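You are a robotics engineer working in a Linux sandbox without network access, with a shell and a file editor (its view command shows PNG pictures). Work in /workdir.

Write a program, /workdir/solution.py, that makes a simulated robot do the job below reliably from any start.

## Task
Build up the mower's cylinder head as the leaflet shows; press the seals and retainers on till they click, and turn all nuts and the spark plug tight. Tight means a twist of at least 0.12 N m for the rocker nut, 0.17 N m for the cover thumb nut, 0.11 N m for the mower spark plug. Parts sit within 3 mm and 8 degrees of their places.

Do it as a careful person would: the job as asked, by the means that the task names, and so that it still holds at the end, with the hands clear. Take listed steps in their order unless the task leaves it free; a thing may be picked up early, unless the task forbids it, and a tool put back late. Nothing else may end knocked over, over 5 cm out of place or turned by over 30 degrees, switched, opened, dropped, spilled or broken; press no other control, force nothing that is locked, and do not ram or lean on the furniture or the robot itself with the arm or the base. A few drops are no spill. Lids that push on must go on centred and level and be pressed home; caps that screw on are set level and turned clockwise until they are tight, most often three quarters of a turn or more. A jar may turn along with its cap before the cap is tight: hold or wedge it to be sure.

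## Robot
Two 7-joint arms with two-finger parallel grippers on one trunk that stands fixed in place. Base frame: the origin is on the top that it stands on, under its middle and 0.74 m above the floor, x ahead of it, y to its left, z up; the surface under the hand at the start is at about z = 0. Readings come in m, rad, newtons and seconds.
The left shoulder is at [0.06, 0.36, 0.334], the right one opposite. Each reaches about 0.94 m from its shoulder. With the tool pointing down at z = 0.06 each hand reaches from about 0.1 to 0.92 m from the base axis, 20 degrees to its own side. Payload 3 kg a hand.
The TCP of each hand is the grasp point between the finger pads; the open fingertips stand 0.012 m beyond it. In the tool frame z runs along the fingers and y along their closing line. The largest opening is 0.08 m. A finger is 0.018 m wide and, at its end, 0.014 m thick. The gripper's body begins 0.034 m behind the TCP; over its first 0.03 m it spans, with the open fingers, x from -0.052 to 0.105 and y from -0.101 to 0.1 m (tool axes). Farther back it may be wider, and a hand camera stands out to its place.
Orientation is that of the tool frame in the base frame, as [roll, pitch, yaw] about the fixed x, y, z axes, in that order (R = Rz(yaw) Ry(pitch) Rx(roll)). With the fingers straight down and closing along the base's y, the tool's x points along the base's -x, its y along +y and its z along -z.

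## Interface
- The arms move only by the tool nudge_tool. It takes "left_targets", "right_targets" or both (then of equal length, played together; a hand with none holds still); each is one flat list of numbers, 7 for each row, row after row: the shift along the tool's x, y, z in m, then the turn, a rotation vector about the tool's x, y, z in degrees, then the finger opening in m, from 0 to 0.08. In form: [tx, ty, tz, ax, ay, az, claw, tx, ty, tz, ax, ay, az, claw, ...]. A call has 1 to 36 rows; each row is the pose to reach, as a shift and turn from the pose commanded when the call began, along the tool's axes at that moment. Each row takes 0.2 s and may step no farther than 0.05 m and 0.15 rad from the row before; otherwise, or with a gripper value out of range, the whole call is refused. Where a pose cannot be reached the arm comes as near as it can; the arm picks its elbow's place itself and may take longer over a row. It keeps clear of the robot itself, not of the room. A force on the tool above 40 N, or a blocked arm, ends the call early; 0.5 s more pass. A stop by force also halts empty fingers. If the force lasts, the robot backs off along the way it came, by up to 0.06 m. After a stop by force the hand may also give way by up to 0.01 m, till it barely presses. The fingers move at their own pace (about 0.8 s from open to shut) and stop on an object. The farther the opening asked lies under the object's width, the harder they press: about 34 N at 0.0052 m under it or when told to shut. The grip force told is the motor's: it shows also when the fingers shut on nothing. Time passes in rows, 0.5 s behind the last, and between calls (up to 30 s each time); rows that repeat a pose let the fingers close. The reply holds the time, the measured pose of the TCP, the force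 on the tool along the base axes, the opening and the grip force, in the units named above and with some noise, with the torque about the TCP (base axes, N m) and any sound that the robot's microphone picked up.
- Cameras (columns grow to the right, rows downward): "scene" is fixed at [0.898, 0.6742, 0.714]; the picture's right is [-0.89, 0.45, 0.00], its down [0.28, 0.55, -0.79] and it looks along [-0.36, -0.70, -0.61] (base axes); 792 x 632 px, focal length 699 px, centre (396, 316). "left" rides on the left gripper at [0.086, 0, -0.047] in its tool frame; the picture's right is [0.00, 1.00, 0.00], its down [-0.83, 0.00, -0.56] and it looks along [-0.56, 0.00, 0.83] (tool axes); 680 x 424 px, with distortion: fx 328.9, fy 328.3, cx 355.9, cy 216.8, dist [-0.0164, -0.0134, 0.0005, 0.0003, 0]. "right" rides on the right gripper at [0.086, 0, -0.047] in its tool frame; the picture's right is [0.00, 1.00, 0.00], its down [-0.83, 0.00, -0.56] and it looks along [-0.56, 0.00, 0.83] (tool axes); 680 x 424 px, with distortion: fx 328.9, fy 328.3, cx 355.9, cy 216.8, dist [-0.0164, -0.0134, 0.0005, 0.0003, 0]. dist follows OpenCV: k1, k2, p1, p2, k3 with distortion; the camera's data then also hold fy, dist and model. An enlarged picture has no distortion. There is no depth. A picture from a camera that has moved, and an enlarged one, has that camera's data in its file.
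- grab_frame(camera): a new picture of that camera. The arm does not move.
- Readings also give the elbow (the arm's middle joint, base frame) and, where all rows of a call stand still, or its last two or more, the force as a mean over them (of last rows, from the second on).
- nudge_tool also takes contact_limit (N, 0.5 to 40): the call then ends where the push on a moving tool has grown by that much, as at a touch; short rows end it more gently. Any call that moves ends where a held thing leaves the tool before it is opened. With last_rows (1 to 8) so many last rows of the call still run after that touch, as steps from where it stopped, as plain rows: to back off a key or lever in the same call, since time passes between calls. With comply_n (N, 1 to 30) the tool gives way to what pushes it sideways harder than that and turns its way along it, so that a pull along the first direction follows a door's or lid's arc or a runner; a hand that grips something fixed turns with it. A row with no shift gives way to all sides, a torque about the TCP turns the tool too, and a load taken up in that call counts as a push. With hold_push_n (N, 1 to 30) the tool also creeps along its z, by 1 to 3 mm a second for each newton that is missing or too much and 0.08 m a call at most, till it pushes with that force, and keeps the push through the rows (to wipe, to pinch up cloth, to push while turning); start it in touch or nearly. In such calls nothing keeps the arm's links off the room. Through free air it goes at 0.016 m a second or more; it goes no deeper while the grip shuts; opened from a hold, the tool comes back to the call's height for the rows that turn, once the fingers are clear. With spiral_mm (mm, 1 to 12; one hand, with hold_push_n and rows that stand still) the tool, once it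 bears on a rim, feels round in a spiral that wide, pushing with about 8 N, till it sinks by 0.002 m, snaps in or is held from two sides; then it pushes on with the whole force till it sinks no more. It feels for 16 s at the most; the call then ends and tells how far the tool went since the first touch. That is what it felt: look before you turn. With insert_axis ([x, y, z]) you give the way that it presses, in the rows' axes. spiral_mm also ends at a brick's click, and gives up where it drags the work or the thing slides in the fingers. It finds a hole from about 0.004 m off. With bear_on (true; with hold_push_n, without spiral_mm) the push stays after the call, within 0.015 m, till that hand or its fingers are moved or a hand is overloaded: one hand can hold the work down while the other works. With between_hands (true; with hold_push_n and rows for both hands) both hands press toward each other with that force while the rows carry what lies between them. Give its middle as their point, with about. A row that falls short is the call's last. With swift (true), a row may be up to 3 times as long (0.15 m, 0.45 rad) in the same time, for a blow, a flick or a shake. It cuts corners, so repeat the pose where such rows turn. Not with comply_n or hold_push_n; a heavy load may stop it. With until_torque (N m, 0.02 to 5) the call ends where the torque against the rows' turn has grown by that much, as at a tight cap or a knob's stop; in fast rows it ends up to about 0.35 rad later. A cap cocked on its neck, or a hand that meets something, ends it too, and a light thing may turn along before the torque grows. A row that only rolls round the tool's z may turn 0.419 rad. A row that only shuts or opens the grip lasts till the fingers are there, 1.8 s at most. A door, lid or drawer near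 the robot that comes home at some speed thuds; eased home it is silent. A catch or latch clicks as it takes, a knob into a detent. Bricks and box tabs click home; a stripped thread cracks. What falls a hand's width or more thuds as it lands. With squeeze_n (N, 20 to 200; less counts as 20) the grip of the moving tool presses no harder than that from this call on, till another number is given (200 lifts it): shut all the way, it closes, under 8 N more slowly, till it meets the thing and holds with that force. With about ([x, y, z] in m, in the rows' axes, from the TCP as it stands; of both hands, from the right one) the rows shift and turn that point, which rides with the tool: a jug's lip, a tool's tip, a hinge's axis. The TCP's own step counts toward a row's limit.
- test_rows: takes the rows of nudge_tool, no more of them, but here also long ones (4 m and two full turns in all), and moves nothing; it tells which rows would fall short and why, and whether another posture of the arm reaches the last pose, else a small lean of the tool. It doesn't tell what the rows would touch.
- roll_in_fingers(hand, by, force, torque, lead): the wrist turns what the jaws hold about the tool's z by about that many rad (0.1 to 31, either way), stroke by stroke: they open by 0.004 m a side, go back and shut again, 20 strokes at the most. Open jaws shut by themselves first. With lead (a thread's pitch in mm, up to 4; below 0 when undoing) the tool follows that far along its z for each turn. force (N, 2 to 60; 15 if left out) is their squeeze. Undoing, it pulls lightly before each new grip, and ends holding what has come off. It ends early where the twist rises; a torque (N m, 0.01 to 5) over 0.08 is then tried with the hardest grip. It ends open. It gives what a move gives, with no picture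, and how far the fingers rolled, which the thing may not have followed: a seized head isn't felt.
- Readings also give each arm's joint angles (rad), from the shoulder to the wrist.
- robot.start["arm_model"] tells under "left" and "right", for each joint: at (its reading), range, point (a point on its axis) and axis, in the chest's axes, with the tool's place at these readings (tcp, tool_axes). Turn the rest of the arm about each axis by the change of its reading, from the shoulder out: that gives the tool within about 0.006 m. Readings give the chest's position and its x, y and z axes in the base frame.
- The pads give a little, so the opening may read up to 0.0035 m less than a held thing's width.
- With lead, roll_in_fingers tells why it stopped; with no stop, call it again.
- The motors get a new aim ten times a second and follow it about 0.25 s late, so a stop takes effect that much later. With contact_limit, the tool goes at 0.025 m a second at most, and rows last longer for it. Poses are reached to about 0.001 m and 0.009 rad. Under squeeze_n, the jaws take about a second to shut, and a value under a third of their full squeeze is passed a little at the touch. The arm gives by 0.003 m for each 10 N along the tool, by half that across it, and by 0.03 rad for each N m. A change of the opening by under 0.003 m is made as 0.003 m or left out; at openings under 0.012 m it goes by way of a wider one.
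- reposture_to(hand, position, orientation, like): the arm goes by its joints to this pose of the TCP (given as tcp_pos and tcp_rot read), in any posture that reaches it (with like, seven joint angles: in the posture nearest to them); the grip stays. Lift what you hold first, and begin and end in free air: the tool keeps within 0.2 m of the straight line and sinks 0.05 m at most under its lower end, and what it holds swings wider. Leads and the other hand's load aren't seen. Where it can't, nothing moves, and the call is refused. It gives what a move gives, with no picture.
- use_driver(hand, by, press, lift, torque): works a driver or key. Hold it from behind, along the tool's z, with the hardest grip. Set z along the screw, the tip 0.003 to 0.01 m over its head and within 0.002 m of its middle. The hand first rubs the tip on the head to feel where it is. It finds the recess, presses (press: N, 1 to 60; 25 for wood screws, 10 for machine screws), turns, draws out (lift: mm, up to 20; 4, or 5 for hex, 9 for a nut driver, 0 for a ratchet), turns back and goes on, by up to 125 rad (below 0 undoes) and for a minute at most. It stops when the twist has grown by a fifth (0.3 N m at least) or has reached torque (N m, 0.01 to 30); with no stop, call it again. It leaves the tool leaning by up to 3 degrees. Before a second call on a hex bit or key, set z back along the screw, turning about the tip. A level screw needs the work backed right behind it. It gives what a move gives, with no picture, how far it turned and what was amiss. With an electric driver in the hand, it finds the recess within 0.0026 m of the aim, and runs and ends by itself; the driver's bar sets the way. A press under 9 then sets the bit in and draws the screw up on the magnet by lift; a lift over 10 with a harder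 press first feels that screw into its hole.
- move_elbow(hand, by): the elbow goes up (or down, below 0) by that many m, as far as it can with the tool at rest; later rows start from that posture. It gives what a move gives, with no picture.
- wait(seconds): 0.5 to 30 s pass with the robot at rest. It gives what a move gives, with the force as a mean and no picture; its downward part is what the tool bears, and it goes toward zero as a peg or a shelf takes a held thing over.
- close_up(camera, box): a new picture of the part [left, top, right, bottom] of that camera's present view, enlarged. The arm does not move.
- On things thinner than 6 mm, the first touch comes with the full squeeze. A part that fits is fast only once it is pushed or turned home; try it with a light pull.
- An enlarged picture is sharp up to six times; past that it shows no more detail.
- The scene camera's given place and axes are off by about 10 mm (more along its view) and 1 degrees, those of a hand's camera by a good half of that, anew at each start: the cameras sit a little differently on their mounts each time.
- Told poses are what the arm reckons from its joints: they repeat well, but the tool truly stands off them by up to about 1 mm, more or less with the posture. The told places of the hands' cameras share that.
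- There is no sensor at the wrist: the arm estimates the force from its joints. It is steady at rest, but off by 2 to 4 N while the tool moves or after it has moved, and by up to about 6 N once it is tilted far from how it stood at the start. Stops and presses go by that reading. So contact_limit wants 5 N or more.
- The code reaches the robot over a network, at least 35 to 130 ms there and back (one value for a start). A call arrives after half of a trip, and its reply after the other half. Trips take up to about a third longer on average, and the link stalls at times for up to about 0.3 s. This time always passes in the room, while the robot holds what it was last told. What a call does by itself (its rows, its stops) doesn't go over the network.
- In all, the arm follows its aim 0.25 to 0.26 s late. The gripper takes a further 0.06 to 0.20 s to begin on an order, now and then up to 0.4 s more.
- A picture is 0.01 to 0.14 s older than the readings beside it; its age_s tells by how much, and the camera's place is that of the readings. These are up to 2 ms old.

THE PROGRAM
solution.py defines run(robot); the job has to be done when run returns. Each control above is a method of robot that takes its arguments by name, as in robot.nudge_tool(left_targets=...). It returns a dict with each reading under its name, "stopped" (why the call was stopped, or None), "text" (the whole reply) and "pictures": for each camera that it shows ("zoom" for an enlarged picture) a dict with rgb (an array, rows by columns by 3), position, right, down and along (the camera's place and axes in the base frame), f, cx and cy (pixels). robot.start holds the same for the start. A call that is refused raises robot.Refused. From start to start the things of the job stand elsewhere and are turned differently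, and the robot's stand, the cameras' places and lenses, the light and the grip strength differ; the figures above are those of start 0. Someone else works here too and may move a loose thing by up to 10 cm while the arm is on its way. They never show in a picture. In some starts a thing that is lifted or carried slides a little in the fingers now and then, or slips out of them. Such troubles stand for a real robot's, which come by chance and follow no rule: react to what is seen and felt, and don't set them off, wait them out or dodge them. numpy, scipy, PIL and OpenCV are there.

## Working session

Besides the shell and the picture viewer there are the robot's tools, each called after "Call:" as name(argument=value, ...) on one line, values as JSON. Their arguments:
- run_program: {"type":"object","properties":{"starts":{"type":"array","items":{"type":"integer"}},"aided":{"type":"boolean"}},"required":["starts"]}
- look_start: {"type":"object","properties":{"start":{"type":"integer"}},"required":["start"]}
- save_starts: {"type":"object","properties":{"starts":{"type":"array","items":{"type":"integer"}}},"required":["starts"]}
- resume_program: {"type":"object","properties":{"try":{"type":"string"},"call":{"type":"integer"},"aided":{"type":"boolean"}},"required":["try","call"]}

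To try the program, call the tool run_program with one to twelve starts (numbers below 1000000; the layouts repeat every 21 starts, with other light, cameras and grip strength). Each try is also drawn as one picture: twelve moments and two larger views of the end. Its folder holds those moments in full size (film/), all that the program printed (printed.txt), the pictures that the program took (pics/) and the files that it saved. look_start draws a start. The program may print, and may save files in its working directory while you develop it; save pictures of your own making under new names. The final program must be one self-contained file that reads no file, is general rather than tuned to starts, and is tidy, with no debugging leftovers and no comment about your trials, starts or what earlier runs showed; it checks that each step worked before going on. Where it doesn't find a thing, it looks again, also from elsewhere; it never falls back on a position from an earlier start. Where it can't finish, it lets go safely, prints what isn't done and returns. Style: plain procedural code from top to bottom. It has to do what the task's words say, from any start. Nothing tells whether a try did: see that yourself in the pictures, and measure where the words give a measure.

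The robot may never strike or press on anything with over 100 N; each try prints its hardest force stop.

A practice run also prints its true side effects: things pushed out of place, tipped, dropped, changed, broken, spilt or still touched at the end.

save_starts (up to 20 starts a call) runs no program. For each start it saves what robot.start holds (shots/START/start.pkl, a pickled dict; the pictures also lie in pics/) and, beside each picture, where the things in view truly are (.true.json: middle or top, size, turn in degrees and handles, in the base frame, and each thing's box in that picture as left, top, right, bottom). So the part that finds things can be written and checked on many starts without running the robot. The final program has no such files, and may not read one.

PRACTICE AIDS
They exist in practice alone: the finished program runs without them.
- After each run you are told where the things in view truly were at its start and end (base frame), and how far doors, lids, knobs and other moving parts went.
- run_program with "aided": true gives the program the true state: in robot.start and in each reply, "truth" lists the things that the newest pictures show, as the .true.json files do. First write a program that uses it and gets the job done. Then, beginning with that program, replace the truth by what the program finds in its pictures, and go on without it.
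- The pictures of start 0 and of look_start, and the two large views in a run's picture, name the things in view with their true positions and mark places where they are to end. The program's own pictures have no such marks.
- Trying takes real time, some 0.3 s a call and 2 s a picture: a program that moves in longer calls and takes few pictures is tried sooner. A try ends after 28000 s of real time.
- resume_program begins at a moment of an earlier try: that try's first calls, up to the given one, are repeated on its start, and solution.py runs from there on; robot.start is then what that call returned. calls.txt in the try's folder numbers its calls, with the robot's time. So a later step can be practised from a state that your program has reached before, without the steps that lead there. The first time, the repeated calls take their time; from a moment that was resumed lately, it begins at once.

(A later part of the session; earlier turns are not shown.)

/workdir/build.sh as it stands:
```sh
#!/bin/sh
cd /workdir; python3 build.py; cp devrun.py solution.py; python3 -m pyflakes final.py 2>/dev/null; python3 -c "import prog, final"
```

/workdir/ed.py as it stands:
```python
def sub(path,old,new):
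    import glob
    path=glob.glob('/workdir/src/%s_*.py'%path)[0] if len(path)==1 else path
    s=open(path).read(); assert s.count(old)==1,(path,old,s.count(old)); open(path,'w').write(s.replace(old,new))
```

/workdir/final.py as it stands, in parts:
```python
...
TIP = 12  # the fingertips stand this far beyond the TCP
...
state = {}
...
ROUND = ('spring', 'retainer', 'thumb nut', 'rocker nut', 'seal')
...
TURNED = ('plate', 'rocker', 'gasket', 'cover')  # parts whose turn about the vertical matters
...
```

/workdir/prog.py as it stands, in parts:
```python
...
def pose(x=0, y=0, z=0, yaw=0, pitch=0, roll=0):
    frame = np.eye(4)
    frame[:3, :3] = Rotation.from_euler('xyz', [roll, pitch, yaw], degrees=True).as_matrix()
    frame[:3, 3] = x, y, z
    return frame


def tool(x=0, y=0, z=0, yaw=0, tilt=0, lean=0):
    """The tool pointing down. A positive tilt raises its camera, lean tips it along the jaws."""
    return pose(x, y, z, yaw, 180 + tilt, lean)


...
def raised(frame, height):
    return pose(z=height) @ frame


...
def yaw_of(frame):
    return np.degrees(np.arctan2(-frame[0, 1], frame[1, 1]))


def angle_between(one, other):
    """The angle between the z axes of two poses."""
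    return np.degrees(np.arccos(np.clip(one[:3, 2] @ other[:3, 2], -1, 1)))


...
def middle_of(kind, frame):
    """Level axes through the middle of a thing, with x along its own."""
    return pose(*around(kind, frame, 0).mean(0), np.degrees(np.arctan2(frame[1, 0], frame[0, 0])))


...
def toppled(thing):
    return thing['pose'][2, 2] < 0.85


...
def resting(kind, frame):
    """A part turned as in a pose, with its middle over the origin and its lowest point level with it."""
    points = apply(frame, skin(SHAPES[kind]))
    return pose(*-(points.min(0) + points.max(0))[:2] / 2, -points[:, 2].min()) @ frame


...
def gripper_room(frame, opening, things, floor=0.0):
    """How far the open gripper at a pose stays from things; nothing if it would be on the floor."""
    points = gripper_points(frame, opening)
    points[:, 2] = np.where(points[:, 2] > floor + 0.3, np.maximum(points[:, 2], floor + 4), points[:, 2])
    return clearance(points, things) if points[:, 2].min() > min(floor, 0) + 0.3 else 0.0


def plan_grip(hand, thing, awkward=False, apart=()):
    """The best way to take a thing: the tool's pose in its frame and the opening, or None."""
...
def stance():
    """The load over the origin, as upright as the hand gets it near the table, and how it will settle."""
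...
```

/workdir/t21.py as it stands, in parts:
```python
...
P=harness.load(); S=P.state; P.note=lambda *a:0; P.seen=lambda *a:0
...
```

```bash
cd /workdir; cat t21.py; cat exp4.py; cat exprun.py; cat devrun.py; cat dev.py; cat build.py; cat brief.py; cat mock.py; nproc
```

```text
"""planning of recoveries without robot"""
import harness,mock,pickle,numpy as np,time,sys
from numpy.linalg import inv,norm
P=harness.load(); S=P.state; P.note=lambda *a:0; P.seen=lambda *a:0
rng=np.random.default_rng(int(sys.argv[1])); K={v:k for k,v in harness.NAMES.items()}
import collections; C=collections.defaultdict(list)
for s in (0,1,2,4,6,9):
  L=mock.layout(P,s); start=pickle.load(open(f'shots/{s}/start.pkl','rb'))
  for kind in P.FALLS:
    for roll in P.FALLS[kind]['rolls']:
      if roll in(0,78): continue
      m=mock.Mock(P,start); m.check=False; P.begin(m); hy=mock.HEADY[s]
      for h in P.HANDS: S['head'][h]=P.pose(415,hy,85)
      S['fixed'].append(dict(kind='leaflet',pose=P.pose(290,hy-50,0,0,63))); order=[x[0] for x in P.STEPS]
      for t in L:
            k=K.get(t['name']); c=np.array(t['centre'])*1000
            if k in P.LOOKS and order.index(k)>=order.index(kind):
                th=dict(kind=k,pose=P.pose(c[0],c[1],P.LOOKS[k][1],t['yaw']-(0 if k=='rocker' else 90)),sure=.9); S['things']+=[th]+P.belongings(th)
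      R=sorted([np.array(t['centre'])*1000 for t in L if t['name']=='pushrod'],key=lambda c:c[1]); d=(R[1]-R[0])/norm(R[1]-R[0]); c=R[0]+49.5*d
      th=dict(kind='rack',pose=P.pose(c[0],c[1],0,np.degrees(np.arctan2(-d[0],d[1]))),sure=.9); S['things']+=[th]+P.belongings(th)
      for t in S['things']:
          if t['kind']==kind and 'socket' in t: S['homes'][kind]=t
      if kind in S['homes']: P.forget(S['homes'][kind])
      while True:
          f=P.pose(rng.uniform(330,660),hy+rng.uniform(0,380),0,rng.uniform(0,360))@P.resting(kind,P.pose(roll=roll))
          if P.clearance(P.apply(f,P.skin(P.SHAPES[kind])),P.obstacles('left'))>1: break
      th=dict(kind=kind,pose=f,floor=0,stray=True); t0=time.time(); out=''
      for n in range(4):
          plan=P.plan_grip('left',th); tag='G'
          if not plan:
              S['things'].append(th); mv=next(P.movers(th,'left')); S['things'].pop()
              if mv is not th and 'socket' not in mv: P.forget(mv); out+='m'; continue
              plan=P.plan_grip('left',th,True); tag='a'
          if not plan: out+='X'; break
          g=th['pose']@plan[0]; m.T['left']=g; S.update(m.reply()); held=inv(plan[0])
          if kind in P.OTHER_END and plan[0][2,3]<P.OTHER_END[kind][2,3]/2: held=held@P.OTHER_END[kind]
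          S['load']=dict(kind=kind,hand='left',held=held,width=P.width_in(th,plan[0]),origin=th); out+=f"{tag}{P.tilt_when_upright(held):.0f}"
          if P.socket_place() is not None: out+='S'; break
          try: fr,th=P.free_place('left',None)
          except P.Trouble: out+='F'; break
          out+=f"r{P.angle_between(fr,P.pose()):.0f}d{P.apply(fr,P.skin(P.SHAPES[kind]))[:,2].min():.0f}"
          if not P.toppled(th): break
      C[kind,roll].append(f'{out}({time.time()-t0:.0f}s)')
for k,v in C.items(): print(k,*v)
"""drops parts and has the program recover them"""
import numpy as np,os,re,harness,traceback
from numpy.linalg import inv,norm
def go(P,robot):
    S=P.state; seed=int(re.findall(r'start(\d+)',os.getcwd()+' start0')[0]); rng=np.random.default_rng(seed)
    P.begin(robot); S['wanted']={s[0] for s in P.STEPS}; P.survey()
    steps={s[0]:s for s in P.STEPS[::-1]}
    kinds=[k for k in steps if k not in('cover','gasket')]; rng.shuffle(kinds); kinds+=['gasket']*(seed%2)
    for kind in kinds:
        _,hand,u,v,yaw=steps[kind]; P.note('STEP',kind,hand,u,v,yaw)
        try:
            P.fetch(hand,kind)
            axis=S['head'][hand]@P.pose(u,v,0,yaw); goal=P.raised(P.seat_for(axis,kind,P.PARTS[kind]['entry']+3),10)@inv(S['load']['held'])
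            h=P.carrying_height(kind); a=P.tcp(hand); w=[a,P.raised(a,max(0,h-a[2,3])),P.raised(goal,max(0,h-goal[2,3]))]
            if kind in P.ROUND+('rocker','plate') and rng.random()<.6:
                for t in rng.permutation(np.arange(-180,180,30)):
                    g=P.tool(*(a[:2,3]+rng.uniform(-25,25,2)),rng.uniform(110,150),t,rng.uniform(60,80))
                    if P.reachable(hand,g) and P.gripper_room(g,40,P.obstacles(hand))>15: break
                P.travel(hand,g); P.jaws(hand,40)
            else:
                poses=P.line(hand,w[0],w[1])+P.line(hand,w[1],w[2])
                k=int(rng.integers(1,max(2,int(len(poses)*(.4 if kind in('cover','gasket') else .6))+1)))
                poses=poses[:k+3][:36]; P.play(hand,poses,[0 if i<k else P.PARTS[kind]['width']+12 for i in range(len(poses))])
            P.jaws(hand,0); P.free_hand(hand); P.note('dropped',S['lost'][1])
            for attempt in range(4):
                try:
                    P.fetch(hand,kind); P.note('RECOVERED',kind,robot.truth(kind,True)); P.put_down(hand); break
                except P.Trouble as e:
                    P.note('TROUBLE',e)
                    for either in P.HANDS: P.free_hand(either)
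                    if 'no way' in str(e) or 'to be found' in str(e): break
        except P.Trouble as e:
            P.note('TROUBLE',e)
            for either in P.HANDS: P.free_hand(either)
        except Exception: P.note('CRASH',traceback.format_exc().replace('\n','|')); S['load']=None; P.free_hand(hand)
        S['lost']=None
import sys; sys.path.insert(0,'/workdir')
import harness, shutil
def run(robot):
    shutil.copy('/workdir/prog.py','prog.py'); shutil.copy('/workdir/EXP.py','exp.py'); P=harness.load('prog.py'); robot=harness.Logged(robot); harness.attach(P,robot); harness.load('exp.py').go(P,robot)
import sys; sys.path.insert(0,'/workdir')
import harness, shutil
def run(robot):
    shutil.copy('/workdir/prog.py','prog.py'); P=harness.load('prog.py'); robot=harness.Logged(robot); harness.attach(P,robot); P.run(robot)
import numpy as np, pickle, time, cv2
from scipy.spatial.transform import Rotation as Rot
R0=np.diag([-1.,1,-1])
class S: robot=None; last={}; log=[]
def init(robot):
    S.robot=robot; S.last=dict(robot.start); S.log=[]
def call(name,**kw):
    t=time.time()
    r=getattr(S.robot,name)(**kw)
    S.last.update({k:v for k,v in r.items() if k!='pictures'})
    r['wall']=time.time()-t
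    return r
def pose(h):
    return np.array(S.last[h+'_tcp_pos']), Rot.from_euler('xyz',S.last[h+'_tcp_rot']).as_matrix()
def ori(yaw=0,tilt=0,side=0):
    return Rot.from_euler('z',yaw,degrees=True).as_matrix()@R0@Rot.from_euler('yx',[tilt,side],degrees=True).as_matrix()
def goto(h,p,R=None,w=None,step=0.045,hold=0,**kw):
    p0,Rc=pose(h)
    if R is None: R=Rc
    if w is None: w=S.last[h+'_gripper_width']
    d=Rc.T@(np.array(p)-p0); rv=Rot.from_matrix(Rc.T@R).as_rotvec()
    n=int(max(1,np.ceil(np.linalg.norm(d)/step),np.ceil(np.linalg.norm(rv)/0.14)))
    rows=[]
    for i in list(range(1,n+1))+[n]*hold:
        rows+=[float(x) for x in list(d*i/n)+list(np.degrees(rv)*i/n)+[min(0.08,w)]]
    return call('nudge_tool',**{h+'_targets':rows},**kw)
def view(h,target,dist,yaw,tilt,side=0,w=0.08):
    R=ori(yaw,tilt,side)
    cam=np.array(target)-R@np.array([-0.56,0,0.83])*dist
    return goto(h,cam-R@np.array([0.086,0,-0.047]),R,w)
def zoom(cam,box):
    return call('close_up',camera=cam,box=[float(b) for b in box])['pictures']['zoom']
def brief(r,h='left'):
    return ' '.join(f'{k.replace(h+"_","")}={r[k]}' for k in r if k in('clock','stopped') or (k.startswith(h) and 'elbow' not in k and 'joint' not in k))+f' wall={r["wall"]:.1f}'
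def snap(h,box=None,tag=''):
    p=call('grab_frame',camera=h)['pictures'][h] if box is None else zoom(h,box)
    p=dict(p); p['tcp'],p['R']=pose(h); p['tag']=tag; p['hand']=h; p['w']=S.last[h+'_gripper_width']; p['q']=S.last[h+'_joint angles']
    S.log.append(p); return p
def box(c,v,k):
    c=min(max(c,340/k),680-340/k); v=min(max(v,212/k),424-212/k); return [max(0,c-340/k),max(0,v-212/k),min(680,c+340/k),min(424,v+212/k)]
def settle(t=0.5): return call('wait',seconds=t)
def save(): pickle.dump(S.log,open('log.pkl','wb'))
def rz(a):
    c,s=np.cos(a),np.sin(a); return np.array([[c,-s,0],[s,c,0],[0,0,1.]])
SKIP=('text','truth','pictures','wall','clock','chest position','chest axes','mean force')
def show(t,r,h='left'):
    ex={k:v for k,v in r.items() if k not in SKIP and not k.startswith(('left_','right_')) and 'joints allow' not in k and v is not None}
    print(t,r['clock'],(np.array(r[h+'_tcp_pos'])*1000).round(1),r[h+'_tcp_rot'],'F',r[h+'_ft_force'],'M',r[h+'_moment'],'w',r[h+'_gripper_width'],r[h+'_grasp_force'],ex or '')
    return r
def rel(h,d,w,n=1,hold=0,**kw):
    R=pose(h)[1]; d=R.T@np.array(d,float); rows=[]
    for i in list(range(1,n+1))+[n]*hold: rows+=[float(x) for x in d*i/n]+[0,0,0,w]
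    return call('nudge_tool',**{h+'_targets':rows},**kw)
def exact(h,p,R,w,tol=0.0003):
    for i in range(3):
        r=goto(h,p,R,w,hold=2)
        if np.linalg.norm(pose(h)[0]-p)<tol: break
    return r
H0=np.array([.41583,-.06012,.0855]); HY=0.005
def hp(u,v,z): return H0+rz(HY)@np.array([u,v,z])
def truth(names):
    T=call('grab_frame',camera='scene')['truth']
    for t in T:
        if any(n in t['name'] for n in names): print('   truth',t['name'],t['centre'],t['yaw'],t['tilt'],t['foot_top_z'])
def pick(h,xy,ztip,yaw,wopen,wshut=0.0,tag='',**kw):
    R=ori(yaw); p=np.array([xy[0],xy[1],ztip+0.012])
    goto(h,[*pose(h)[0][:2],0.22],None,None); goto(h,[xy[0],xy[1],0.22],R,wopen); goto(h,p+[0,0,.04],R,wopen); show('down',exact(h,p,R,wopen),h)
    snap(h,box(345,340,2.6),tag+' open')
    show('shut',rel(h,[0,0,0],wshut,hold=4,**kw),h)
    snap(h,box(345,340,2.6),tag+' shut')
    show('lift',rel(h,[0,0,0.2-ztip],wshut,n=6),h)
def setdown(h,uv,zentry,zseat,tip,yaw,wopen,tag,w=0.0,lim=6):
    R=ori(yaw); off=tip+0.012
    goto(h,hp(*uv,.13+max(0,off-.03)),R,w)
    show('hover',exact(h,hp(*uv,zentry+off+.004),R,w),h); snap(h,box(345,340,2.6),tag+' hover')
    d=zentry+.004-zseat+0.003
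    r=show('desc',rel(h,[0,0,-d],w,n=int(d/.005)+1,contact_limit=lim),h); print('   bottom at',round((pose(h)[0][2]-H0[2]-off)*1000,1)); snap(h,box(345,340,2.6),tag+' desc')
    if pose(h)[0][2]-H0[2]-off>zseat+.004:
        show('spiral',rel(h,[0,0,0],w,n=3,hold_push_n=8,spiral_mm=3),h); print('   bottom at',round((pose(h)[0][2]-H0[2]-off)*1000,1))
    if wopen: show('open',rel(h,[0,0,0],wopen,hold=2),h)
def press(h,uv,ztop,yaw,tag,w=0.009):
    R=ori(yaw)
    goto(h,hp(*uv,ztop+.012+.005),R); exact(h,hp(*uv,ztop+.012+.005),R,w); 
    show('touch',rel(h,[0,0,-.015],w,n=4,contact_limit=6),h); print('   top at',round((pose(h)[0][2]-H0[2]-.012)*1000,1)); snap(h,box(345,340,2.6),tag+' touch')
    for i in range(12):
        r=show('press',rel(h,[0,0,-.0016],w,n=1,hold=1),h)
        if r.get('heard') or r['stopped'] or r[h+'_ft_force'][2]>33: break
    show('up',rel(h,[0,0,.07],w,n=3),h)
def turn(h,deg,w,n=1,hold=0,dz=0,pre=0,**kw):
    rows=[]
    for i in [0]*pre+list(range(1,n+1))+[n]*hold: rows+=[0,0,dz*i/n,0,0,deg*i/n,w]
    return call('nudge_tool',**{h+'_targets':[float(x) for x in rows]},**kw)
def tr(name,h='left',zmin=.06):
    T=call('grab_frame',camera=h)['truth']
    return [(t['yaw'],t['foot_top_z'][0]) for t in T if name in t['name'] and t['centre'][2]>zmin]
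def sh(t,r,x='',h='left'):
    print(t,r['clock'],(np.array(r[h+'_tcp_pos'])*1000).round(1),'yaw %.1f'%((np.degrees(r[h+'_tcp_rot'][2]))%360-180),'q7',r[h+'_joint angles'][6],'F',r[h+'_ft_force'],'M',r[h+'_moment'],'w',r[h+'_gripper_width'],r.get('heard',''),(r['stopped'] or '')[:70],x,'wall %.1f'%r['wall'],flush=True)
    return r
def T(name,h='right'):
    return [(t['centre'],t['yaw'],t['tilt'],t['foot_top_z']) for t in call('grab_frame',camera=h)['truth'] if name in t['name'] and t['centre'][2]>.045]
def path(h,poses,**kw):
    p0,R0_=pose(h); rows=[]
    for p,R,w in poses: rows+=[*(R0_.T@(p-p0)),*np.degrees(Rot.from_matrix(R0_.T@R).as_rotvec()),w]
    return call('nudge_tool',**{h+'_targets':[float(x) for x in rows]},**kw)
import glob,re,shutil
text='\n\n\n'.join(open(f).read().strip('\n') for f in sorted(glob.glob('src/[a-z]_*.py')))+'\n'
open('prog.py','w').write(text)
open('final.py','w').write(''.join(l for l in text.splitlines(True) if '#dev' not in l))
import sys,re
def brief(d,lo=0,hi=1e9,full=False):
    out=''; last=None
    for l in open(d+'/log.txt'):
        n,c,w,t=l.rstrip().split(None,3); n=int(n); a=t.split()
        if not lo<=n<=hi: continue
        if a[0]=='stroke': last=a[2] if len(a)>2 else ''; continue
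        if last is not None and a[0]!='!': out+=f' run:{last}'; last=None
        if a[0]=='STEP': out+=f'\n{n} {c}s {" ".join(a[1:-4])}:'; continue
        f=re.findall(r'-?\d+\.\d+',t)
        if a[0] in('scan','plan','both','hover','touch'): 
            if full: out+=f' |{t}'
            continue
        if a[0] in('above','before'): out+=f' {a[0][0]}{f[0][1:] if f[0]!="1.00" else 1}'+(f'({",".join(f[1:4])})' if max(abs(float(x)) for x in f[1:4])>1.5 else '')
        elif a[0] in('in','seated'): out+=f' {"h" if a[0]=="in" else "S"}{f[0][1:]}'+(f'({",".join(f[1:4])})' if max(abs(float(x)) for x in f[1:4])>1.4 else '')+(f'<{",".join(f[4:7])}>' if len(f)>6 and max(abs(float(x)) for x in f[4:7])>2.4 else '')+(f'c{f[7]}' if len(f)>7 and float(f[7])<.5 else '')
        elif a[0]=='shut': out+=f' w{float(f[0]):.1f}'
        elif a[0]=='lowered': out+=f' {"v" if a[1]=="feel" else "@"}{float(f[2]):.1f}'+(f'({f[0]},{f[1]})' if max(abs(float(x)) for x in f[:2])>1.2 else '')
        elif a[0]=='pressed': out+=f' P{a[1][0]}{f[0]}/{float(f[3]):.0f}N'
        elif a[0]=='pull': out+=f' pull{f[0]}/{float(f[3]):.0f}N'
        elif a[0]=='resists': out+=f' R{a[1][0]}{a[2]}'
        elif a[0]=='flats': out+=f' F{min(map(float,f)):.1f}-{float(f[-1]):.1f}x{len(f)} {a[-1]}'
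        elif a[0]=='!':
            if 'it sank and bears' not in t and t.strip()!='! nudge_tool snap None' and 'twist' not in t and 'torque' not in t: out+=f' [!{n} {t[13:110]}]'
        elif a[0]=='DONE': out+=' ok'
        elif a[0] in('head','calibrated','leaflet'): out+=f' {a[0][:3]}{f[-1]}'
        else: out+=f' [{n} {t[:230]}]'
    print('==',d,out)
if __name__=='__main__':
    ds=[a for a in sys.argv[1:] if '_' in a]; r=[int(a) for a in sys.argv[1:] if a.isdigit()]
    for d in ds: brief(d if d.startswith('runs') else 'runs/'+d,*r,full='-f' in sys.argv)
"""dry run without vision: kinematic mock, truth layouts"""
import harness,pickle,json,glob,sys,numpy as np,time,traceback
from numpy.linalg import inv,norm
from scipy.spatial.transform import Rotation as Rot
def layout(P,s):
    T={}
    for f in glob.glob(f'shots/{s}/pics/*.true.json'):
        for t in json.load(open(f))['things']: T[(t['name'],*t['centre'][:2])]=t
    return list(T.values())
class Mock:
    class Refused(Exception): pass
    def __init__(s,P,start): s.P=P; s.start=start; s.n=0; s.clock=0; s.T={h:P.pose(*np.multiply(start[h+'_tcp_pos'],1000),*np.degrees(start[h+'_tcp_rot'])[::-1]) for h in P.HANDS}; s.w={h:80 for h in P.HANDS}; s.kind=None; s.low=[]
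    def truth(s,*a): return ''
    spin=truth
    def reply(s,**k):
        r=dict(stopped=None,heard='snap' if s.kind in('seal','retainer') and round(s.asked*1000) in (9,12) else None); r.update(k)
        for h in s.T: r.update({h+'_tcp_pos':s.T[h][:3,3]/1000,h+'_tcp_rot':Rot.from_matrix(s.T[h][:3,:3]).as_euler('xyz'),h+'_gripper_width':s.w[h]/1000,h+'_ft_force':[0,0,0],h+'_moment':[0,0,.2*(s.asked==0)],h+'_grasp_force':0})
        return r
    asked=1
    def wait(s,seconds): s.clock+=seconds; return s.reply()
    def nudge_tool(s,**k):
        P=s.P; s.n+=1; stop=None
        for h in P.HANDS:
            if h+'_targets' not in k: continue
            R=np.reshape(k[h+'_targets'],(-1,7)); assert len(R)<=36,len(R); T0=s.T[h]; last=np.eye(4); s.clock+=.6+.2*len(R)
            for r in R:
                M=P.small([*r[:3]*1000,*r[3:6]]); d=inv(last)@M; a=P.turn_of(d); last=M
                assert norm(d[:3,3])<=50 and norm(a)<=(24.006 if norm(a[:2])<1e-6 else 8.59),(d[:3,3],a); assert 0<=r[6]<=.08
                s.T[h]=T0@M; s.asked=r[6]; s.w[h]=r[6]*1000 or P.PARTS[s.kind]['width']
                if abs(P.wrist_roll(h,s.T[h]))>166: s.low.append(('roll',s.kind,round(P.wrist_roll(h,s.T[h]))))
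                if P.stretch(h,s.T[h])>703 or P.stretch(h,s.T[h])<222: s.low.append(('stretch',s.kind,round(P.stretch(h,s.T[h]))))
                if h in P.state['head'] and s.T[h][2,3]<300:
                    O=[o for o in P.obstacles(h) if not(o['kind']==s.kind and norm(o['pose'][:2,3]-s.T[h][:2,3])<70) and o['kind']!='board']
                    g=P.clearance(P.apply(s.T[h],np.vstack([P.skin(P.fingers(s.w[h]),8),P.PALM[::3]])),O) if s.check else 9
                    if g<.5: s.low.append(('hit',s.kind,tuple((s.T[h][:3,3]/10).round()*10)))
            if 'until_torque' in k: stop='torque'
            if len(R)==3 and abs(np.linalg.norm(R[0][:3])-.004)<1e-6: s.T[h]=T0
            if s.kind=='plug' and s.T[h][2,3]<82 and s.asked==0 and s.T[h][0,3]>500: s.w[h]=20.5+s.n%3
        return s.reply(stopped=stop)
def go(s,verbose=False,check=False):
    P=harness.load(); S=P.state; start=pickle.load(open(f'shots/{s}/start.pkl','rb')); m=Mock(P,start); m.check=check; ev=[]
    P.note=lambda *a: (print(m.n,round(m.clock),*[harness.fmt(x) for x in a]) if verbose else None, ev.append(a) if a[0] in('make room','put down','TROUBLE') else 0, setattr(m,'kind',a[1]) if a[0] in('make room','plan') else 0); P.seen=lambda *a:0
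    K={v:k for k,v in harness.NAMES.items()}; L=layout(P,s)
    def survey():
        g=[t for t in L if t['name']=='cork gasket'][0]; hy=HEADY[s]
        for h in P.HANDS: S['head'][h]=P.pose(415,hy,85)
        S['fixed'].append(dict(kind='leaflet',pose=P.pose(290,-50,0,0,63)))
        for t in L:
            k=K.get(t['name']); c=np.array(t['centre'])*1000
            if k in P.LOOKS:
                f=P.pose(c[0],c[1],P.LOOKS[k][1],t['yaw']-(0 if k=='rocker' else 90)); th=dict(kind=k,pose=f,sure=.9); S['things']+=[th]+P.belongings(th)
        R=sorted([np.array(t['centre'])*1000 for t in L if t['name']=='pushrod'],key=lambda c:c[1]); d=(R[1]-R[0])/norm(R[1]-R[0]); c=R[0]+49.5*d
        th=dict(kind='rack',pose=P.pose(c[0],c[1],0,np.degrees(np.arctan2(-d[0],d[1]))),sure=.9); S['things']+=[th]+P.belongings(th)
        S['things'].append(dict(kind='thumb nut',pose=P.pose(600,hy-110,0),sure=.9))
    P.survey=survey; P.scan=lambda s:0; P.picture=lambda h,p=None:dict(tool=P.tcp(h),hand=h); P.fit=lambda shots,kind,g,*a,**k:(g,.9); P.in_view=lambda *a:True; P.painted=lambda *a:1; P.raise_elbow=lambda h:0
    m.grab_frame=lambda camera:m.reply()
    t=time.process_time(); P.run(m); print(s,'calls',m.n,'clock',round(m.clock),'cpu',round(time.process_time()-t),[[harness.fmt(x) for x in e] for e in ev],sorted(set(m.low))[:12])
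HEADY={}
for s in range(20):
    L=layout(None,s); HEADY[s]=140 if s==15 else 40 if s in (1,2,3,5,7) else -60
if __name__=='__main__':
    for s in sys.argv[2:]:
        try: go(int(s),'v' in sys.argv[1],'c' in sys.argv[1])
        except Exception: traceback.print_exc()
2
```

```bash
cd /workdir; python3 - <<'E'
from ed import sub
sub('e','''# rolls: the turns about its x axis at which a part may come to rest. hold: the height on it at which
# it is taken to stand it up again. also: a second colour that it shows.
FALLS = {
    'seal': dict(rolls=(0, 90, 180), hold=6, also='neutral'),
    'spring': dict(rolls=(0, 90), hold=19),
    'retainer': dict(rolls=(0, 90, 180), hold=7),
    'plate': dict(rolls=(0, 155), hold=1.4),
    'pushrod': dict(rolls=(90, 78), hold=80),
    'rocker': dict(rolls=(0, 90, -90, 180), hold=10.5),
    'rocker nut': dict(rolls=(0, 90, 180), hold=9),
    'gasket': dict(rolls=(0,)),
    'cover': dict(rolls=(0,)),
    'thumb nut': dict(rolls=(0, 85, 180), hold=26, also='warm'),
    'plug': dict(rolls=(90,), hold=50),
}''','''# rolls: the turns about its x axis at which a part may come to rest. hold: the height on it at which
# it is taken to stand it up again. tips: the lean from which it falls over. also: a second colour.
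FALLS = {
    'seal': dict(rolls=(0, 90, 180), hold=6, tips=50, also='neutral'),
    'spring': dict(rolls=(0, 90), hold=19, tips=39),
    'retainer': dict(rolls=(0, 90, 180), hold=7, tips=75),
    'plate': dict(rolls=(0, 155), hold=1.4, tips=85),
    'pushrod': dict(rolls=(90, 78), hold=80, tips=0),
    'rocker': dict(rolls=(0, 90, -90, 180), hold=10.5, tips=35),
    'rocker nut': dict(rolls=(0, 90, 180), hold=9, tips=40),
    'gasket': dict(rolls=(0,)),
    'cover': dict(rolls=(0,)),
    'thumb nut': dict(rolls=(0, 85, 180), hold=26, tips=25, also='warm'),
    'plug': dict(rolls=(90,), hold=50, tips=0),
}''')
sub('f',"(abs(upright - tilt) > 60)","(abs(upright - tilt) > FALLS[kind]['tips'])")
sub('f','''                    and (toppled(thing) or plan_grip(next_hand, thing))):''','''                    and plan_grip(next_hand, thing)):''')
E
./build.sh; for s in 1 2; do python3 t21.py $s > t21_$s.txt & done; wait; cat t21_1.txt t21_2.txt
```

```text
('seal', 90) G-40r9d5(0s) X(0s) G62r7d6(0s) a46r90d5G62r7d6(1s) mG-48r17d3(0s) G74r19d5(2s)
('seal', 180) G152r100d5G-40r9d5(1s) G152r100d5G-48r17d3(0s) G152r100d5G74r19d5(1s) G152r100d5G74r19d5(2s) G152r100d5G74r19d5(2s) G152r100d5G74r29d5(2s)
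('spring', 90) G62r2d6(0s) a-5r90d0G62r2d6(2s) G-40r5d4(0s) a-75r39d3G-40r5d4(1s) a90r27d6(1s) a90r27d6(3s)
('retainer', 90) a90r35d5(1s) X(1s) mG74r19d6(0s) G62r9d6(0s) G-40r9d6(0s) mG-40r9d6(0s)
('retainer', 180) G-130r97d5G74r19d6(2s) X(10s) G152F(9s) G152r97d5G62r9d6(1s) G152r97d5G74r19d6(2s) G152r97d5G74r19d6(0s)
('plate', 155) G-140r95d4G74r19d2(1s) G139r67d0(0s) G-105r62d3(0s) G-125r80d4(0s) G139r67d0(0s) X(1s)
('pushrod', 90) a-60r90d1G62S(1s) G62S(0s) G62S(0s) mG74S(0s) G74S(0s) G62S(0s)
('rocker', 90) a-60r27d5(1s) mG-40r7d5(0s) G-48r15d5(0s) a-13r90d0G-48r12d7(0s) G74r19d3(0s) X(1s)
('rocker', -90) mG62r5d6(0s) G62r5d6(0s) G-40r7d5(0s) a90r32d6(1s) a-1r90d-0G-48r15d5(1s) a-90r59d3G74r19d3(1s)
('rocker', 180) G152r94d6G-48r15d5(0s) X(1s) G152r94d6G62r5d6(0s) G-130r97d4G62r5d6(0s) G152r94d6G-48r15d5(0s) G164r106d6G-48r15d5(1s)
('rocker nut', 90) G62r5d6(0s) a90r35d4(0s) mG-40r7d5(0s) X(1s) X(0s) G62r5d6(0s)
('rocker nut', 180) G152r97d6G62r5d6(0s) G152r97d6G74r19d4(1s) G152r97d6G62r5d6(0s) G152r97d6G74r19d4(0s) G152r97d6G62r5d6(0s) G152r97d6G-40r7d5(0s)
('thumb nut', 85) G57r0d-0(0s) G57r0d-0(0s) G57r0d0(0s) a-70r30d6G74r5d6(1s) G57r0d0(0s) a115r49d6G74r5d6(1s)
('thumb nut', 180) G152r97d4G74r5d6(1s) G152F(8s) G152F(9s) G152r97d4G62r0d0(0s) G152r97d4G74r5d6(1s) G152r97d4G-48r8d5(0s)
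('plug', 90) G62S(0s) G-48S(0s) G62S(0s) a30r90d2G-40S(1s) a49r90d4G62S(0s) G-40S(0s)
('seal', 90) X(1s) G-40r9d5(0s) mG-40r9d5(0s) X(1s) G-40r9d5(0s) mG-48r17d3(0s)
('seal', 180) mG152r100d5G74r19d5(3s) G-130r99d5G74r19d5(2s) G-130r99d5G-48r17d3(0s) a180r125d5G-48r17d3(29s) G152r100d5G62r7d6(1s) G152r100d5G74r19d5(2s)
('spring', 90) G62r2d6(0s) X(1s) a12r90d0G-40r5d4(1s) mG62r2d6(0s) G62r2d6(1s) G62r2d6(0s)
('retainer', 90) G74r19d6(0s) X(0s) G62r9d6(0s) mG62r9d6(0s) G-40r9d6(0s) X(1s)
('retainer', 180) G-130r97d5G74r19d6(1s) G152r97d5G62r9d6(0s) G152r97d5G62r9d6(0s) G152r97d5G62r9d6(1s) mG152r97d5G62r9d6(1s) G152r97d5G62r9d6(0s)
('plate', 155) G155r83d0(0s) a-165F(3s) G139r67d0(0s) G-105r62d3(0s) a152F(5s) a177r105d0G62r9d7(2s)
('pushrod', 90) G62S(0s) mG-40S(0s) a90r90d1G74S(1s) G62S(0s) G62S(0s) X(0s)
('rocker', 90) G62r5d6(1s) a-75r42d7G74r19d3(1s) G62r5d6(0s) G62r5d6(0s) a-75r42d7G62r5d6(1s) G62r5d6(0s)
('rocker', -90) G62r5d6(0s) G-48r15d5(0s) G-40r7d5(0s) a120r62d7G74r19d3(1s) a-10r90d0G-40r7d6(1s) G-48r15d5(0s)
('rocker', 180) a152F(7s) G164r106d6G62r5d6(0s) G-138r105d3G62r5d6(0s) G152r94d6G-48r15d5(0s) G-130r97d4G74r19d3(0s) a180F(6s)
('rocker nut', 90) G62r5d6(0s) a1r90d1G74r19d4(1s) G-40r7d5(0s) a-90r59d4G74r19d4(1s) G62r5d6(0s) G-40r7d5(0s)
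('rocker nut', 180) G152r97d6G74r19d4(1s) G152r97d6G62r5d6(0s) G152r97d6G74r19d4(0s) G152r97d6G62r5d6(1s) G152F(8s) G152r97d6G74r19d4(0s)
('thumb nut', 85) G-43r2d7(0s) a15r85d0G57r0d-0(1s) G-35r0d0(0s) a-70r30d6G74r5d6(1s) G-43r2d7(0s) G57r0d-0(0s)
('thumb nut', 180) G152r97d4G62r0d-0(0s) G152r97d4G62r0d-0(0s) G152r97d4G74r5d6(0s) G-130r97d6G74r5d6(1s) G152r97d4G74r5d6(1s) G152r97d4G-48r8d5(0s)
('plug', 90) G-40S(0s) a74S(0s) a120r90d1G62S(1s) a2F(5s) G62S(0s) a-75r90d1G62S(0s)
```

```bash
cd /workdir; python3 - <<'E'
s=open('t21.py').read()
s=s.replace("except P.Trouble: out+='F'; break","""except P.Trouble:
              out+='F'; lo,se=P.stance(); print(kind,roll,s,'held',held.round(2),'loosed',P.angle_between(lo,P.pose()),P.angle_between(se,P.pose()),'tool',P.angle_between(lo@inv(held),P.tool()),(lo@inv(held))[:3,3],'room',P.gripper_room(P.raised(lo@inv(held),2),S['load']['width']+16,[]), [ (P.plan_grip('left',dict(kind=kind,pose=P.pose(560,hy+300,0,y)@se,floor=0)) is not None) for y in range(0,360,45)]); break""")
open('t21b.py','w').write(s)
E
for s in 1 2; do python3 t21b.py $s > t21_$s.txt & done; wait; cat t21_1.txt t21_2.txt | grep -v '^('
```

```text
thumb nut 180 1 held [[ -0.88   0.     0.47  -8.85]
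 [ -0.    -1.    -0.     0.  ]
 [  0.47  -0.     0.88 -13.96]
 [  0.     0.     0.     1.  ]] loosed 97.33333333333331 90.00000000000001 tool 54.6666666666667 [-0.42356498  0.         17.97829094] room 30.0 [False, False, False, False, False, False, False, False]
retainer 180 2 held [[ 0.88 -0.    0.47  3.64]
 [-0.    1.    0.   -0.  ]
 [-0.47 -0.    0.88  3.75]
 [ 0.    0.    0.    1.  ]] loosed 97.33333333333331 90.00000000000001 tool 54.6666666666667 [1.06311143e+01 8.88178420e-16 1.79782909e+01] room 30.0 [False, False, False, False, False, False, False, False]
thumb nut 180 2 held [[ -0.88  -0.     0.47  -8.85]
 [  0.    -1.    -0.     0.  ]
 [  0.47  -0.     0.88 -13.96]
 [  0.     0.     0.     1.  ]] loosed 97.33333333333331 90.00000000000001 tool 54.6666666666667 [-0.42356498  0.         17.97829094] room 30.0 [False, False, False, False, False, False, False, False]
rocker 180 0 held [[-0.88  0.    0.47 -4.93]
 [-0.   -1.   -0.    0.  ]
 [ 0.47 -0.    0.88 -1.32]
 [ 0.    0.    0.    1.  ]] loosed 80.00000000000003 90.00000000000001 tool 72.0 [6.01226437e+00 8.88178420e-16 3.71442798e+01] room 30.0 [False, False, False, False, False, False, False, False]
plate 155 1 held [[ 0.97  0.11 -0.23  0.33]
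 [ 0.    0.91  0.42 -5.67]
 [ 0.26 -0.41  0.88  2.77]
 [ 0.    0.    0.    1.  ]] loosed 121.0314757785438 89.99999999999999 tool 40.333333333333336 [-2.55166271  5.10207359 35.98338325] room 30.0 [False, False, False, False, False, False, False, False]
plug 90 4 held [[-1.  -0.   0.   0. ]
 [ 0.   0.  -1.  34.5]
 [ 0.  -1.  -0.   4. ]
 [ 0.   0.   0.   1. ]] loosed 89.99999999999999 90.0 tool 31.000000000000007 [-2.0601523   0.         17.91514044] room 30.0 [False, False, False, False, False, False, False, False]
plate 155 6 held [[ 0.88 -0.2   0.43 -0.6 ]
 [ 0.    0.91  0.42 -4.77]
 [-0.47 -0.37  0.8   2.88]
 [ 0.    0.    0.    1.  ]] loosed 86.17398678122687 90.00000000000001 tool 66.22222222222223 [ 3.61527205  4.1957658  31.03398165] room 30.0 [False, False, False, False, False, False, False, False]
rocker nut 180 6 held [[-0.88 -0.    0.47 -0.87]
 [-0.   -1.   -0.   -0.  ]
 [ 0.47 -0.    0.88  1.05]
 [ 0.    0.    0.    1.  ]] loosed 97.33333333333331 90.0 tool 54.6666666666667 [7.90819753e+00 9.86076132e-32 1.79782909e+01] room 30.0 [False, False, False, False, False, False, False, False]
rocker 180 9 held [[ 1.   0.   0.   0. ]
 [-0.   1.   0.  -0. ]
 [-0.  -0.   1.  -6.3]
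 [ 0.   0.   0.   1. ]] loosed 108.0 90.00000000000001 tool 72.0 [ 2.03775236e+00 -8.88178420e-16  3.80320475e+01] room 30.0 [False, False, False, False, False, False, False, False]
```

```bash
cd /workdir; python3 - <<'E'
from ed import sub
sub('f','''def righting_grips(thing, awkward):''','''def can_right(kind, grip):
    """Whether the jaws' line is an axis about which a part can be turned back onto its foot."""
    return abs(grip[2, 1]) < 0.5 and (kind not in TURNED or abs(grip[0, 1]) > 0.5)


def righting_grips(thing, awkward):''')
sub('f','''    turns = range(0, 360, 15 if''','''    heading = yaw_of(middle_of(kind, frame)) + 90 if inverted else np.degrees(np.arctan2(frame[1, 2], frame[0, 2]))
    turns = range(0, 360, 15 if''')
sub('f','''                yaw = yaw_of(middle_of(kind, frame)) + 90 + turn
                grip = inv(frame) @ tool(*point, yaw, tilt) @ pose(aside, 0, deep - TIP)''','''                grip = inv(frame) @ tool(*point, heading + turn, tilt) @ pose(aside, 0, deep - TIP)''')
sub('f','''                short = abs(needed - np.clip(needed, -28, 52)) + 50 * (abs(grip[2, 1]) > 0.5 or (
                    kind not in ROUND and abs(grip[0, 1]) < 0.5))''','''                short = abs(needed - np.clip(needed, -28, 52)) + 50 * (not can_right(kind, grip))''')
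sub('f','''    kind, held = state['load']['kind'], state['load']['held']
    if not toppled(state['load']['origin']):
        return [pose(yaw=-yaw_of(inv(held)))] * 2
''','''    kind, held, origin = (state['load'][key] for key in ('kind', 'held', 'origin'))
    if not toppled(origin):
        return [pose(yaw=-yaw_of(inv(held)))] * 2
    if not can_right(kind, inv(held)):
        return [resting(kind, pose(yaw=-yaw_of(origin['pose'] @ inv(held))) @ origin['pose'])] * 2
''')
E
./build.sh; for s in 1 2; do python3 t21b.py $s > t21_$s.txt & done; wait; cat t21_1.txt t21_2.txt
```

```text
('seal', 90) G-40r9d5(0s) X(0s) G62r7d6(0s) a46r90d0G62r7d6(1s) mG-48r17d3(0s) G74r19d5(2s)
('seal', 180) G152r100d5G-40r9d5(1s) G152r100d5G-48r17d3(0s) G152r100d5G74r19d5(1s) G152r100d5G74r19d5(2s) G152r100d5G74r19d5(2s) G152r100d5G74r19d5(2s)
('spring', 90) G62r2d6(0s) a-5r90d0G62r2d6(2s) G-40r5d4(0s) a-75r39d3G-40r5d4(1s) a90r27d6(1s) a90r27d6(3s)
('retainer', 90) a90r35d5(1s) X(1s) mG74r19d6(0s) G62r9d6(0s) G-40r9d6(0s) mG-40r9d6(0s)
('retainer', 180) G-130r97d5G74r19d6(2s) X(10s) G152r97d5G74r19d6(1s) G152r97d5G62r9d6(1s) G152r97d5G74r19d6(2s) G152r97d5G74r19d6(0s)
('plate', 155) G-140r95d4G74r19d2(1s) G139r67d0(0s) G-105r62d3(0s) G-125r80d4(0s) G139r67d0(0s) X(1s)
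('pushrod', 90) a-60r90d1G62S(1s) G62S(0s) G62S(0s) mG74S(0s) G74S(0s) G62S(0s)
('rocker', 90) a-60r27d5(1s) mG-40r7d5(0s) G-48r15d5(0s) a40r90d0G-48r15d5(0s) G74r19d3(0s) X(1s)
('rocker', -90) mG62r5d6(0s) G62r5d6(0s) G-40r7d5(0s) a90r32d6(1s) a-1r90d0G62r5d6(1s) a-90r59d3G74r19d3(1s)
('rocker', 180) G152r94d6G-48r15d5(0s) X(1s) G152r94d6G62r5d6(0s) G-130r97d4G62r5d6(0s) G152r94d6G-48r15d5(0s) G164r106d6G-48r15d5(1s)
('rocker nut', 90) G62r5d6(0s) a90r35d4(0s) mG-40r7d5(0s) X(1s) X(0s) G62r5d6(0s)
('rocker nut', 180) G152r97d6G62r5d6(0s) G152r97d6G74r19d4(1s) G152r97d6G62r5d6(0s) G152r97d6G74r19d4(0s) G152r97d6G62r5d6(0s) G152r97d6G-40r7d5(0s)
('thumb nut', 85) G57r0d0(0s) G57r0d-0(0s) G57r0d0(0s) a-70r30d6G74r5d6(1s) G57r0d0(0s) a115r49d6G74r5d6(1s)
('thumb nut', 180) G152r97d4G74r5d6(1s) G152r97d4G62r0d0(0s) G152r97d4G62r0d0(0s) G152r97d4G62r0d0(0s) G152r97d4G74r5d6(1s) G152r97d4G-48r8d5(0s)
('plug', 90) G62S(0s) G-48S(0s) G62S(0s) a30r90d0G62S(1s) a12r90d0G62S(0s) G-40S(0s)
('seal', 90) X(1s) G-40r9d5(0s) mG-40r9d5(0s) X(1s) G-40r9d5(0s) mG-48r17d3(0s)
('seal', 180) mG152r100d5G74r19d5(3s) G-130r99d5G74r19d5(2s) G-130r99d5G-48r17d3(0s) a180r125d5G-48r17d3(29s) G152r100d5G62r7d6(1s) G152r100d5G74r19d5(2s)
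('spring', 90) G62r2d6(0s) X(1s) a50r90d0G-40r5d4(1s) mG62r2d6(0s) G62r2d6(1s) G62r2d6(0s)
('retainer', 90) G74r19d6(0s) X(0s) G62r9d6(0s) mG62r9d6(0s) G-40r9d6(0s) X(1s)
('retainer', 180) G-130r97d5G74r19d6(1s) G152r97d5G62r9d6(0s) G152r97d5G62r9d6(0s) G152r97d5G62r9d6(1s) mG152r97d5G62r9d6(1s) G152r97d5G62r9d6(0s)
('plate', 155) G155r83d0(0s) a-165r155d0G139r67d0(1s) G139r67d0(0s) G-105r62d3(0s) a152r155d0G-113r68d6(1s) a177r105d0G62r9d7(2s)
('pushrod', 90) G62S(0s) mG-40S(0s) a90r90d1G74S(1s) G62S(0s) G62S(0s) X(0s)
('rocker', 90) G62r5d6(1s) a-75r42d7G74r19d3(1s) G62r5d6(0s) G62r5d6(0s) a-75r42d7G62r5d6(1s) G62r5d6(0s)
('rocker', -90) G62r5d6(0s) G-48r15d5(0s) G-40r7d5(0s) a120r62d7G74r19d3(1s) a-10r90d-0G74r19d3(1s) G-48r15d5(0s)
('rocker', 180) a152r180d0G-130r97d4G74r19d3(2s) G164r106d6G62r5d6(0s) G-138r105d3G62r5d6(0s) G152r94d6G-48r15d5(0s) G-130r97d4G74r19d3(0s) a180r180d0G152r94d6G74r19d3(2s)
('rocker nut', 90) G62r5d6(0s) a1r90d0G74r19d4(1s) G-40r7d5(0s) a-90r59d4G74r19d4(1s) G62r5d6(0s) G-40r7d5(0s)
('rocker nut', 180) G152r97d6G74r19d4(1s) G152r97d6G62r5d6(0s) G152r97d6G74r19d4(0s) G152r97d6G62r5d6(1s) G152r97d6G74r19d4(0s) G152r97d6G74r19d4(0s)
('thumb nut', 85) G-43r2d7(0s) a15r85d0G57r0d0(1s) G-35r0d-0(0s) a-70r30d6G74r5d6(1s) G-43r2d7(0s) G57r0d0(0s)
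('thumb nut', 180) G152r97d4G62r0d-0(0s) G152r97d4G62r0d-0(0s) G152r97d4G74r5d6(0s) G-130r97d6G74r5d6(1s) G152r97d4G74r5d6(1s) G152r97d4G-48r8d5(0s)
('plug', 90) G-40S(0s) a74S(0s) a120r90d1G62S(1s) a-74r90d0G62S(1s) G62S(0s) a-75r90d1G62S(0s)
```

```bash
cd /workdir; cat harness.py; ls runs/025_start13 runs/025_start13/pics | head -40; cat picm.py
```

```text
"""Development only: wraps the robot so that replies are logged, and replays such logs."""
import pickle, time, cv2, numpy as np, importlib.util, sys, os, traceback
def load(path='/workdir/prog.py'):
    spec=importlib.util.spec_from_file_location('prog',path); m=importlib.util.module_from_spec(spec); spec.loader.exec_module(m); return m
def pack(r):
    r=dict(r)
    if r.get('pictures'):
        r['pictures']={k:dict(p,rgb=cv2.imencode('.png',np.ascontiguousarray(p['rgb']))[1]) for k,p in r['pictures'].items()}
    return r
def unpack(r):
    r=dict(r)
    if r.get('pictures'): r['pictures']={k:dict(p,rgb=cv2.imdecode(p['rgb'],1)) for k,p in r['pictures'].items()}
    return r
class Logged:
    def __init__(s,robot):
        s._r=robot; s.start=robot.start; s.Refused=robot.Refused; s._f=open('replies.pkl','wb'); s.n=0; s.clock=0; s.last=robot.start
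        pickle.dump(('start',{},pack(robot.start)),s._f)
    def __getattr__(s,name):
        def f(**kw):
            try: r=getattr(s._r,name)(**kw)
            except s.Refused as e:
                pickle.dump((name,kw,{'refused':str(e)}),s._f); s._f.flush(); raise
            s.n+=1; s.clock=r.get('clock',s.clock); s.last=r
            pickle.dump((name,kw,pack(r)),s._f); s._f.flush(); return r
        return f
def records(d):
    f=open(os.path.join(d,'replies.pkl'),'rb')
    while True:
        try: yield pickle.load(f)
        except EOFError: return
class End(BaseException): pass
class Replay:
    class Refused(Exception): pass
    def __init__(s,d):
        s._it=records(d); s.start=unpack(next(s._it)[2]); s.n=0; s.clock=0; s.last=s.start
    def __getattr__(s,name):
        def f(**kw):
            try: n,k,r=next(s._it)
            except StopIteration: raise End('log ends')
            if n!=name: raise End(f'diverged at call {s.n+1}: log has {n}, program asks {name}')
            if 'refused' in r: raise s.Refused(r['refused'])
            s.n+=1; s.clock=r.get('clock',s.clock); s.last=unpack(r); return s.last
        return f
def overlay(P,shot,kind,frame,others=(),text='',k=1):
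    im=cv2.resize(np.ascontiguousarray(shot['rgb'][:,:,::-1]),None,fx=k,fy=k,interpolation=cv2.INTER_CUBIC) if k!=1 else np.ascontiguousarray(shot['rgb'][:,:,::-1])
    pts,al,w=P.outline(shot,kind,frame,others)
    if len(pts):
        px,n=P.drawn(shot,frame,pts,al); off,tr=P.nearest_edges(shot,px,n,2.5)
        for a,o,t in zip(px,off,tr): cv2.circle(im,tuple(int(round(q)) for q in (a+.5)*k-.5),2,(0,255,0) if t>0 and abs(o)<2 else (0,0,255),-1)
    cv2.putText(im,text,(4,22),0,0.75,(0,255,255),2)
    return im
def mont(ims,cols,path,sc=1):
    ims=[cv2.resize(i,None,fx=sc,fy=sc,interpolation=cv2.INTER_AREA) for i in ims]
    h=max(i.shape[0] for i in ims); w=max(i.shape[1] for i in ims)
    M=np.zeros((-(-len(ims)//cols)*h,cols*w,3),np.uint8)
    for k,i in enumerate(ims): M[k//cols*h:k//cols*h+i.shape[0],k%cols*w:k%cols*w+i.shape[1]]=i
    cv2.imwrite(path,M)
NAMES={'seal':'stem seal','spring':'valve spring','retainer':'spring retainer','plate':'guide plate','rocker':'rocker arm','rocker nut':'rocker nut','pushrod':'pushrod','gasket':'cork gasket','cover':'rocker cover','thumb nut':'cover thumb nut','plug':'spark plug'}
def _truth(s,kind,every=False):
    return [([round(c*1000) for c in t['centre']],t['yaw'],t['tilt'],[round(c*1000) for c in t['foot_top_z']]) for t in s.last.get('truth') or [] if NAMES[kind] in t['name'] and (every or t['centre'][2]>.06)]
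Logged.truth=_truth; Replay.truth=_truth
def _spin(s,kind,axis):
    T=[t for t in s.truth(kind) if np.hypot(*(np.array(t[0][:2])-axis[:2,3]))<6]
    return f'{T[0][1]:.0f}/{T[0][3][0]}' if T else '-'
Logged.spin=_spin; Replay.spin=_spin
def fmt(x):
    if isinstance(x,np.ndarray): return '['+' '.join(f'{v:.1f}' for v in x.ravel())+']'
    if isinstance(x,(float,np.floating)): return f'{x:.2f}'
    if isinstance(x,list) and x and isinstance(x[0],(float,np.floating)): return '['+' '.join(f'{v:.2f}' for v in x)+']'
    return str(x)
def attach(P,robot,log='log.txt',fits='fits.pkl'):
    f=open(log,'w'); g=open(fits,'wb'); t0=time.time()
    def note(*a): f.write(f'{robot.n:4d} {robot.clock:6.0f} {time.time()-t0:5.0f} '+' '.join(fmt(x) for x in a)+'\n'); f.flush()
    def seen(tag,shot,kind,frame,match,others,guess,extra=''):
        note(tag,kind,match,frame[:3,3]-guess[:3,3],extra)
        pickle.dump(dict(tag=tag,kind=kind,frame=frame,match=match,guess=guess,others=[dict(kind=o['kind'],pose=o['pose']) for o in others],mount=dict(P.state['mount']),head=dict(P.state['head']),tint=dict(P.state['table_tint']),shot={k:v for k,v in shot.items() if k in('hand','wide','opening','tool','call','f','fy','cx','cy','dist')}),g); g.flush()
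    P.note=note; P.seen=seen
def fits(P,d):
    """the logged fits of a run, with their pictures"""
    F=[]; g=open(os.path.join(d,'fits.pkl'),'rb')
    while True:
        try: F.append(pickle.load(g))
        except EOFError: break
    want={f['shot']['call'] for f in F}; pics={}; n=0
    for name,kw,r in records(d):
        if name=='start' or 'refused' in r: continue
        n+=1
        if n in want: pics[n]=list(r['pictures'].values())[0]['rgb']
    for f in F: f['png']=pics[f['shot']['call']]; f['dir']=d
    return F
def shot_of(P,f):
    s=dict(f['shot']); s['rgb']=cv2.imdecode(f['png'],1); s['smooth']=cv2.GaussianBlur(s['rgb'].astype(np.float32),(0,0),1.); P.state['mount']=dict(f['mount']); P.state['head']=f['head']; P.state['table_tint']=f.get('tint',{}); return s
runs/025_start13:
calls.txt
film
film.png
pics
printed.txt
solution.py

runs/025_start13/pics:
000_left.json
000_left.png
000_right.json
000_right.png
000_scene.json
000_scene.png
003_left.json
003_left.png
008_zoom.json
008_zoom.png
012_zoom.json
012_zoom.png
015_zoom.json
015_zoom.png
019_zoom.json
019_zoom.png
023_zoom.json
023_zoom.png
026_zoom.json
026_zoom.png
029_right.json
029_right.png
031_right.json
031_right.png
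036_zoom.json
036_zoom.png
039_zoom.json
039_zoom.png
043_zoom.json
043_zoom.png
047_zoom.json
import sys,glob,cv2,harness,os,json
d,lo,hi=sys.argv[1],int(sys.argv[2]),int(sys.argv[3]); pat=sys.argv[4] if len(sys.argv)>4 else ''
ims=[]
for f in sorted(glob.glob(f'runs/{d}/pics/*{pat}*.png'),key=lambda f:int(os.path.basename(f).split('_')[0])):
    n=int(os.path.basename(f).split('_')[0])
    if lo<=n<=hi:
        im=cv2.imread(f); cv2.putText(im,os.path.basename(f),(4,30),0,1.1,(0,255,255),3); ims.append(im)
cols=int(sys.argv[5]) if len(sys.argv)>5 else 5
harness.mont(ims,cols,'pics/a.png',2.4/cols); print(len(ims))
```

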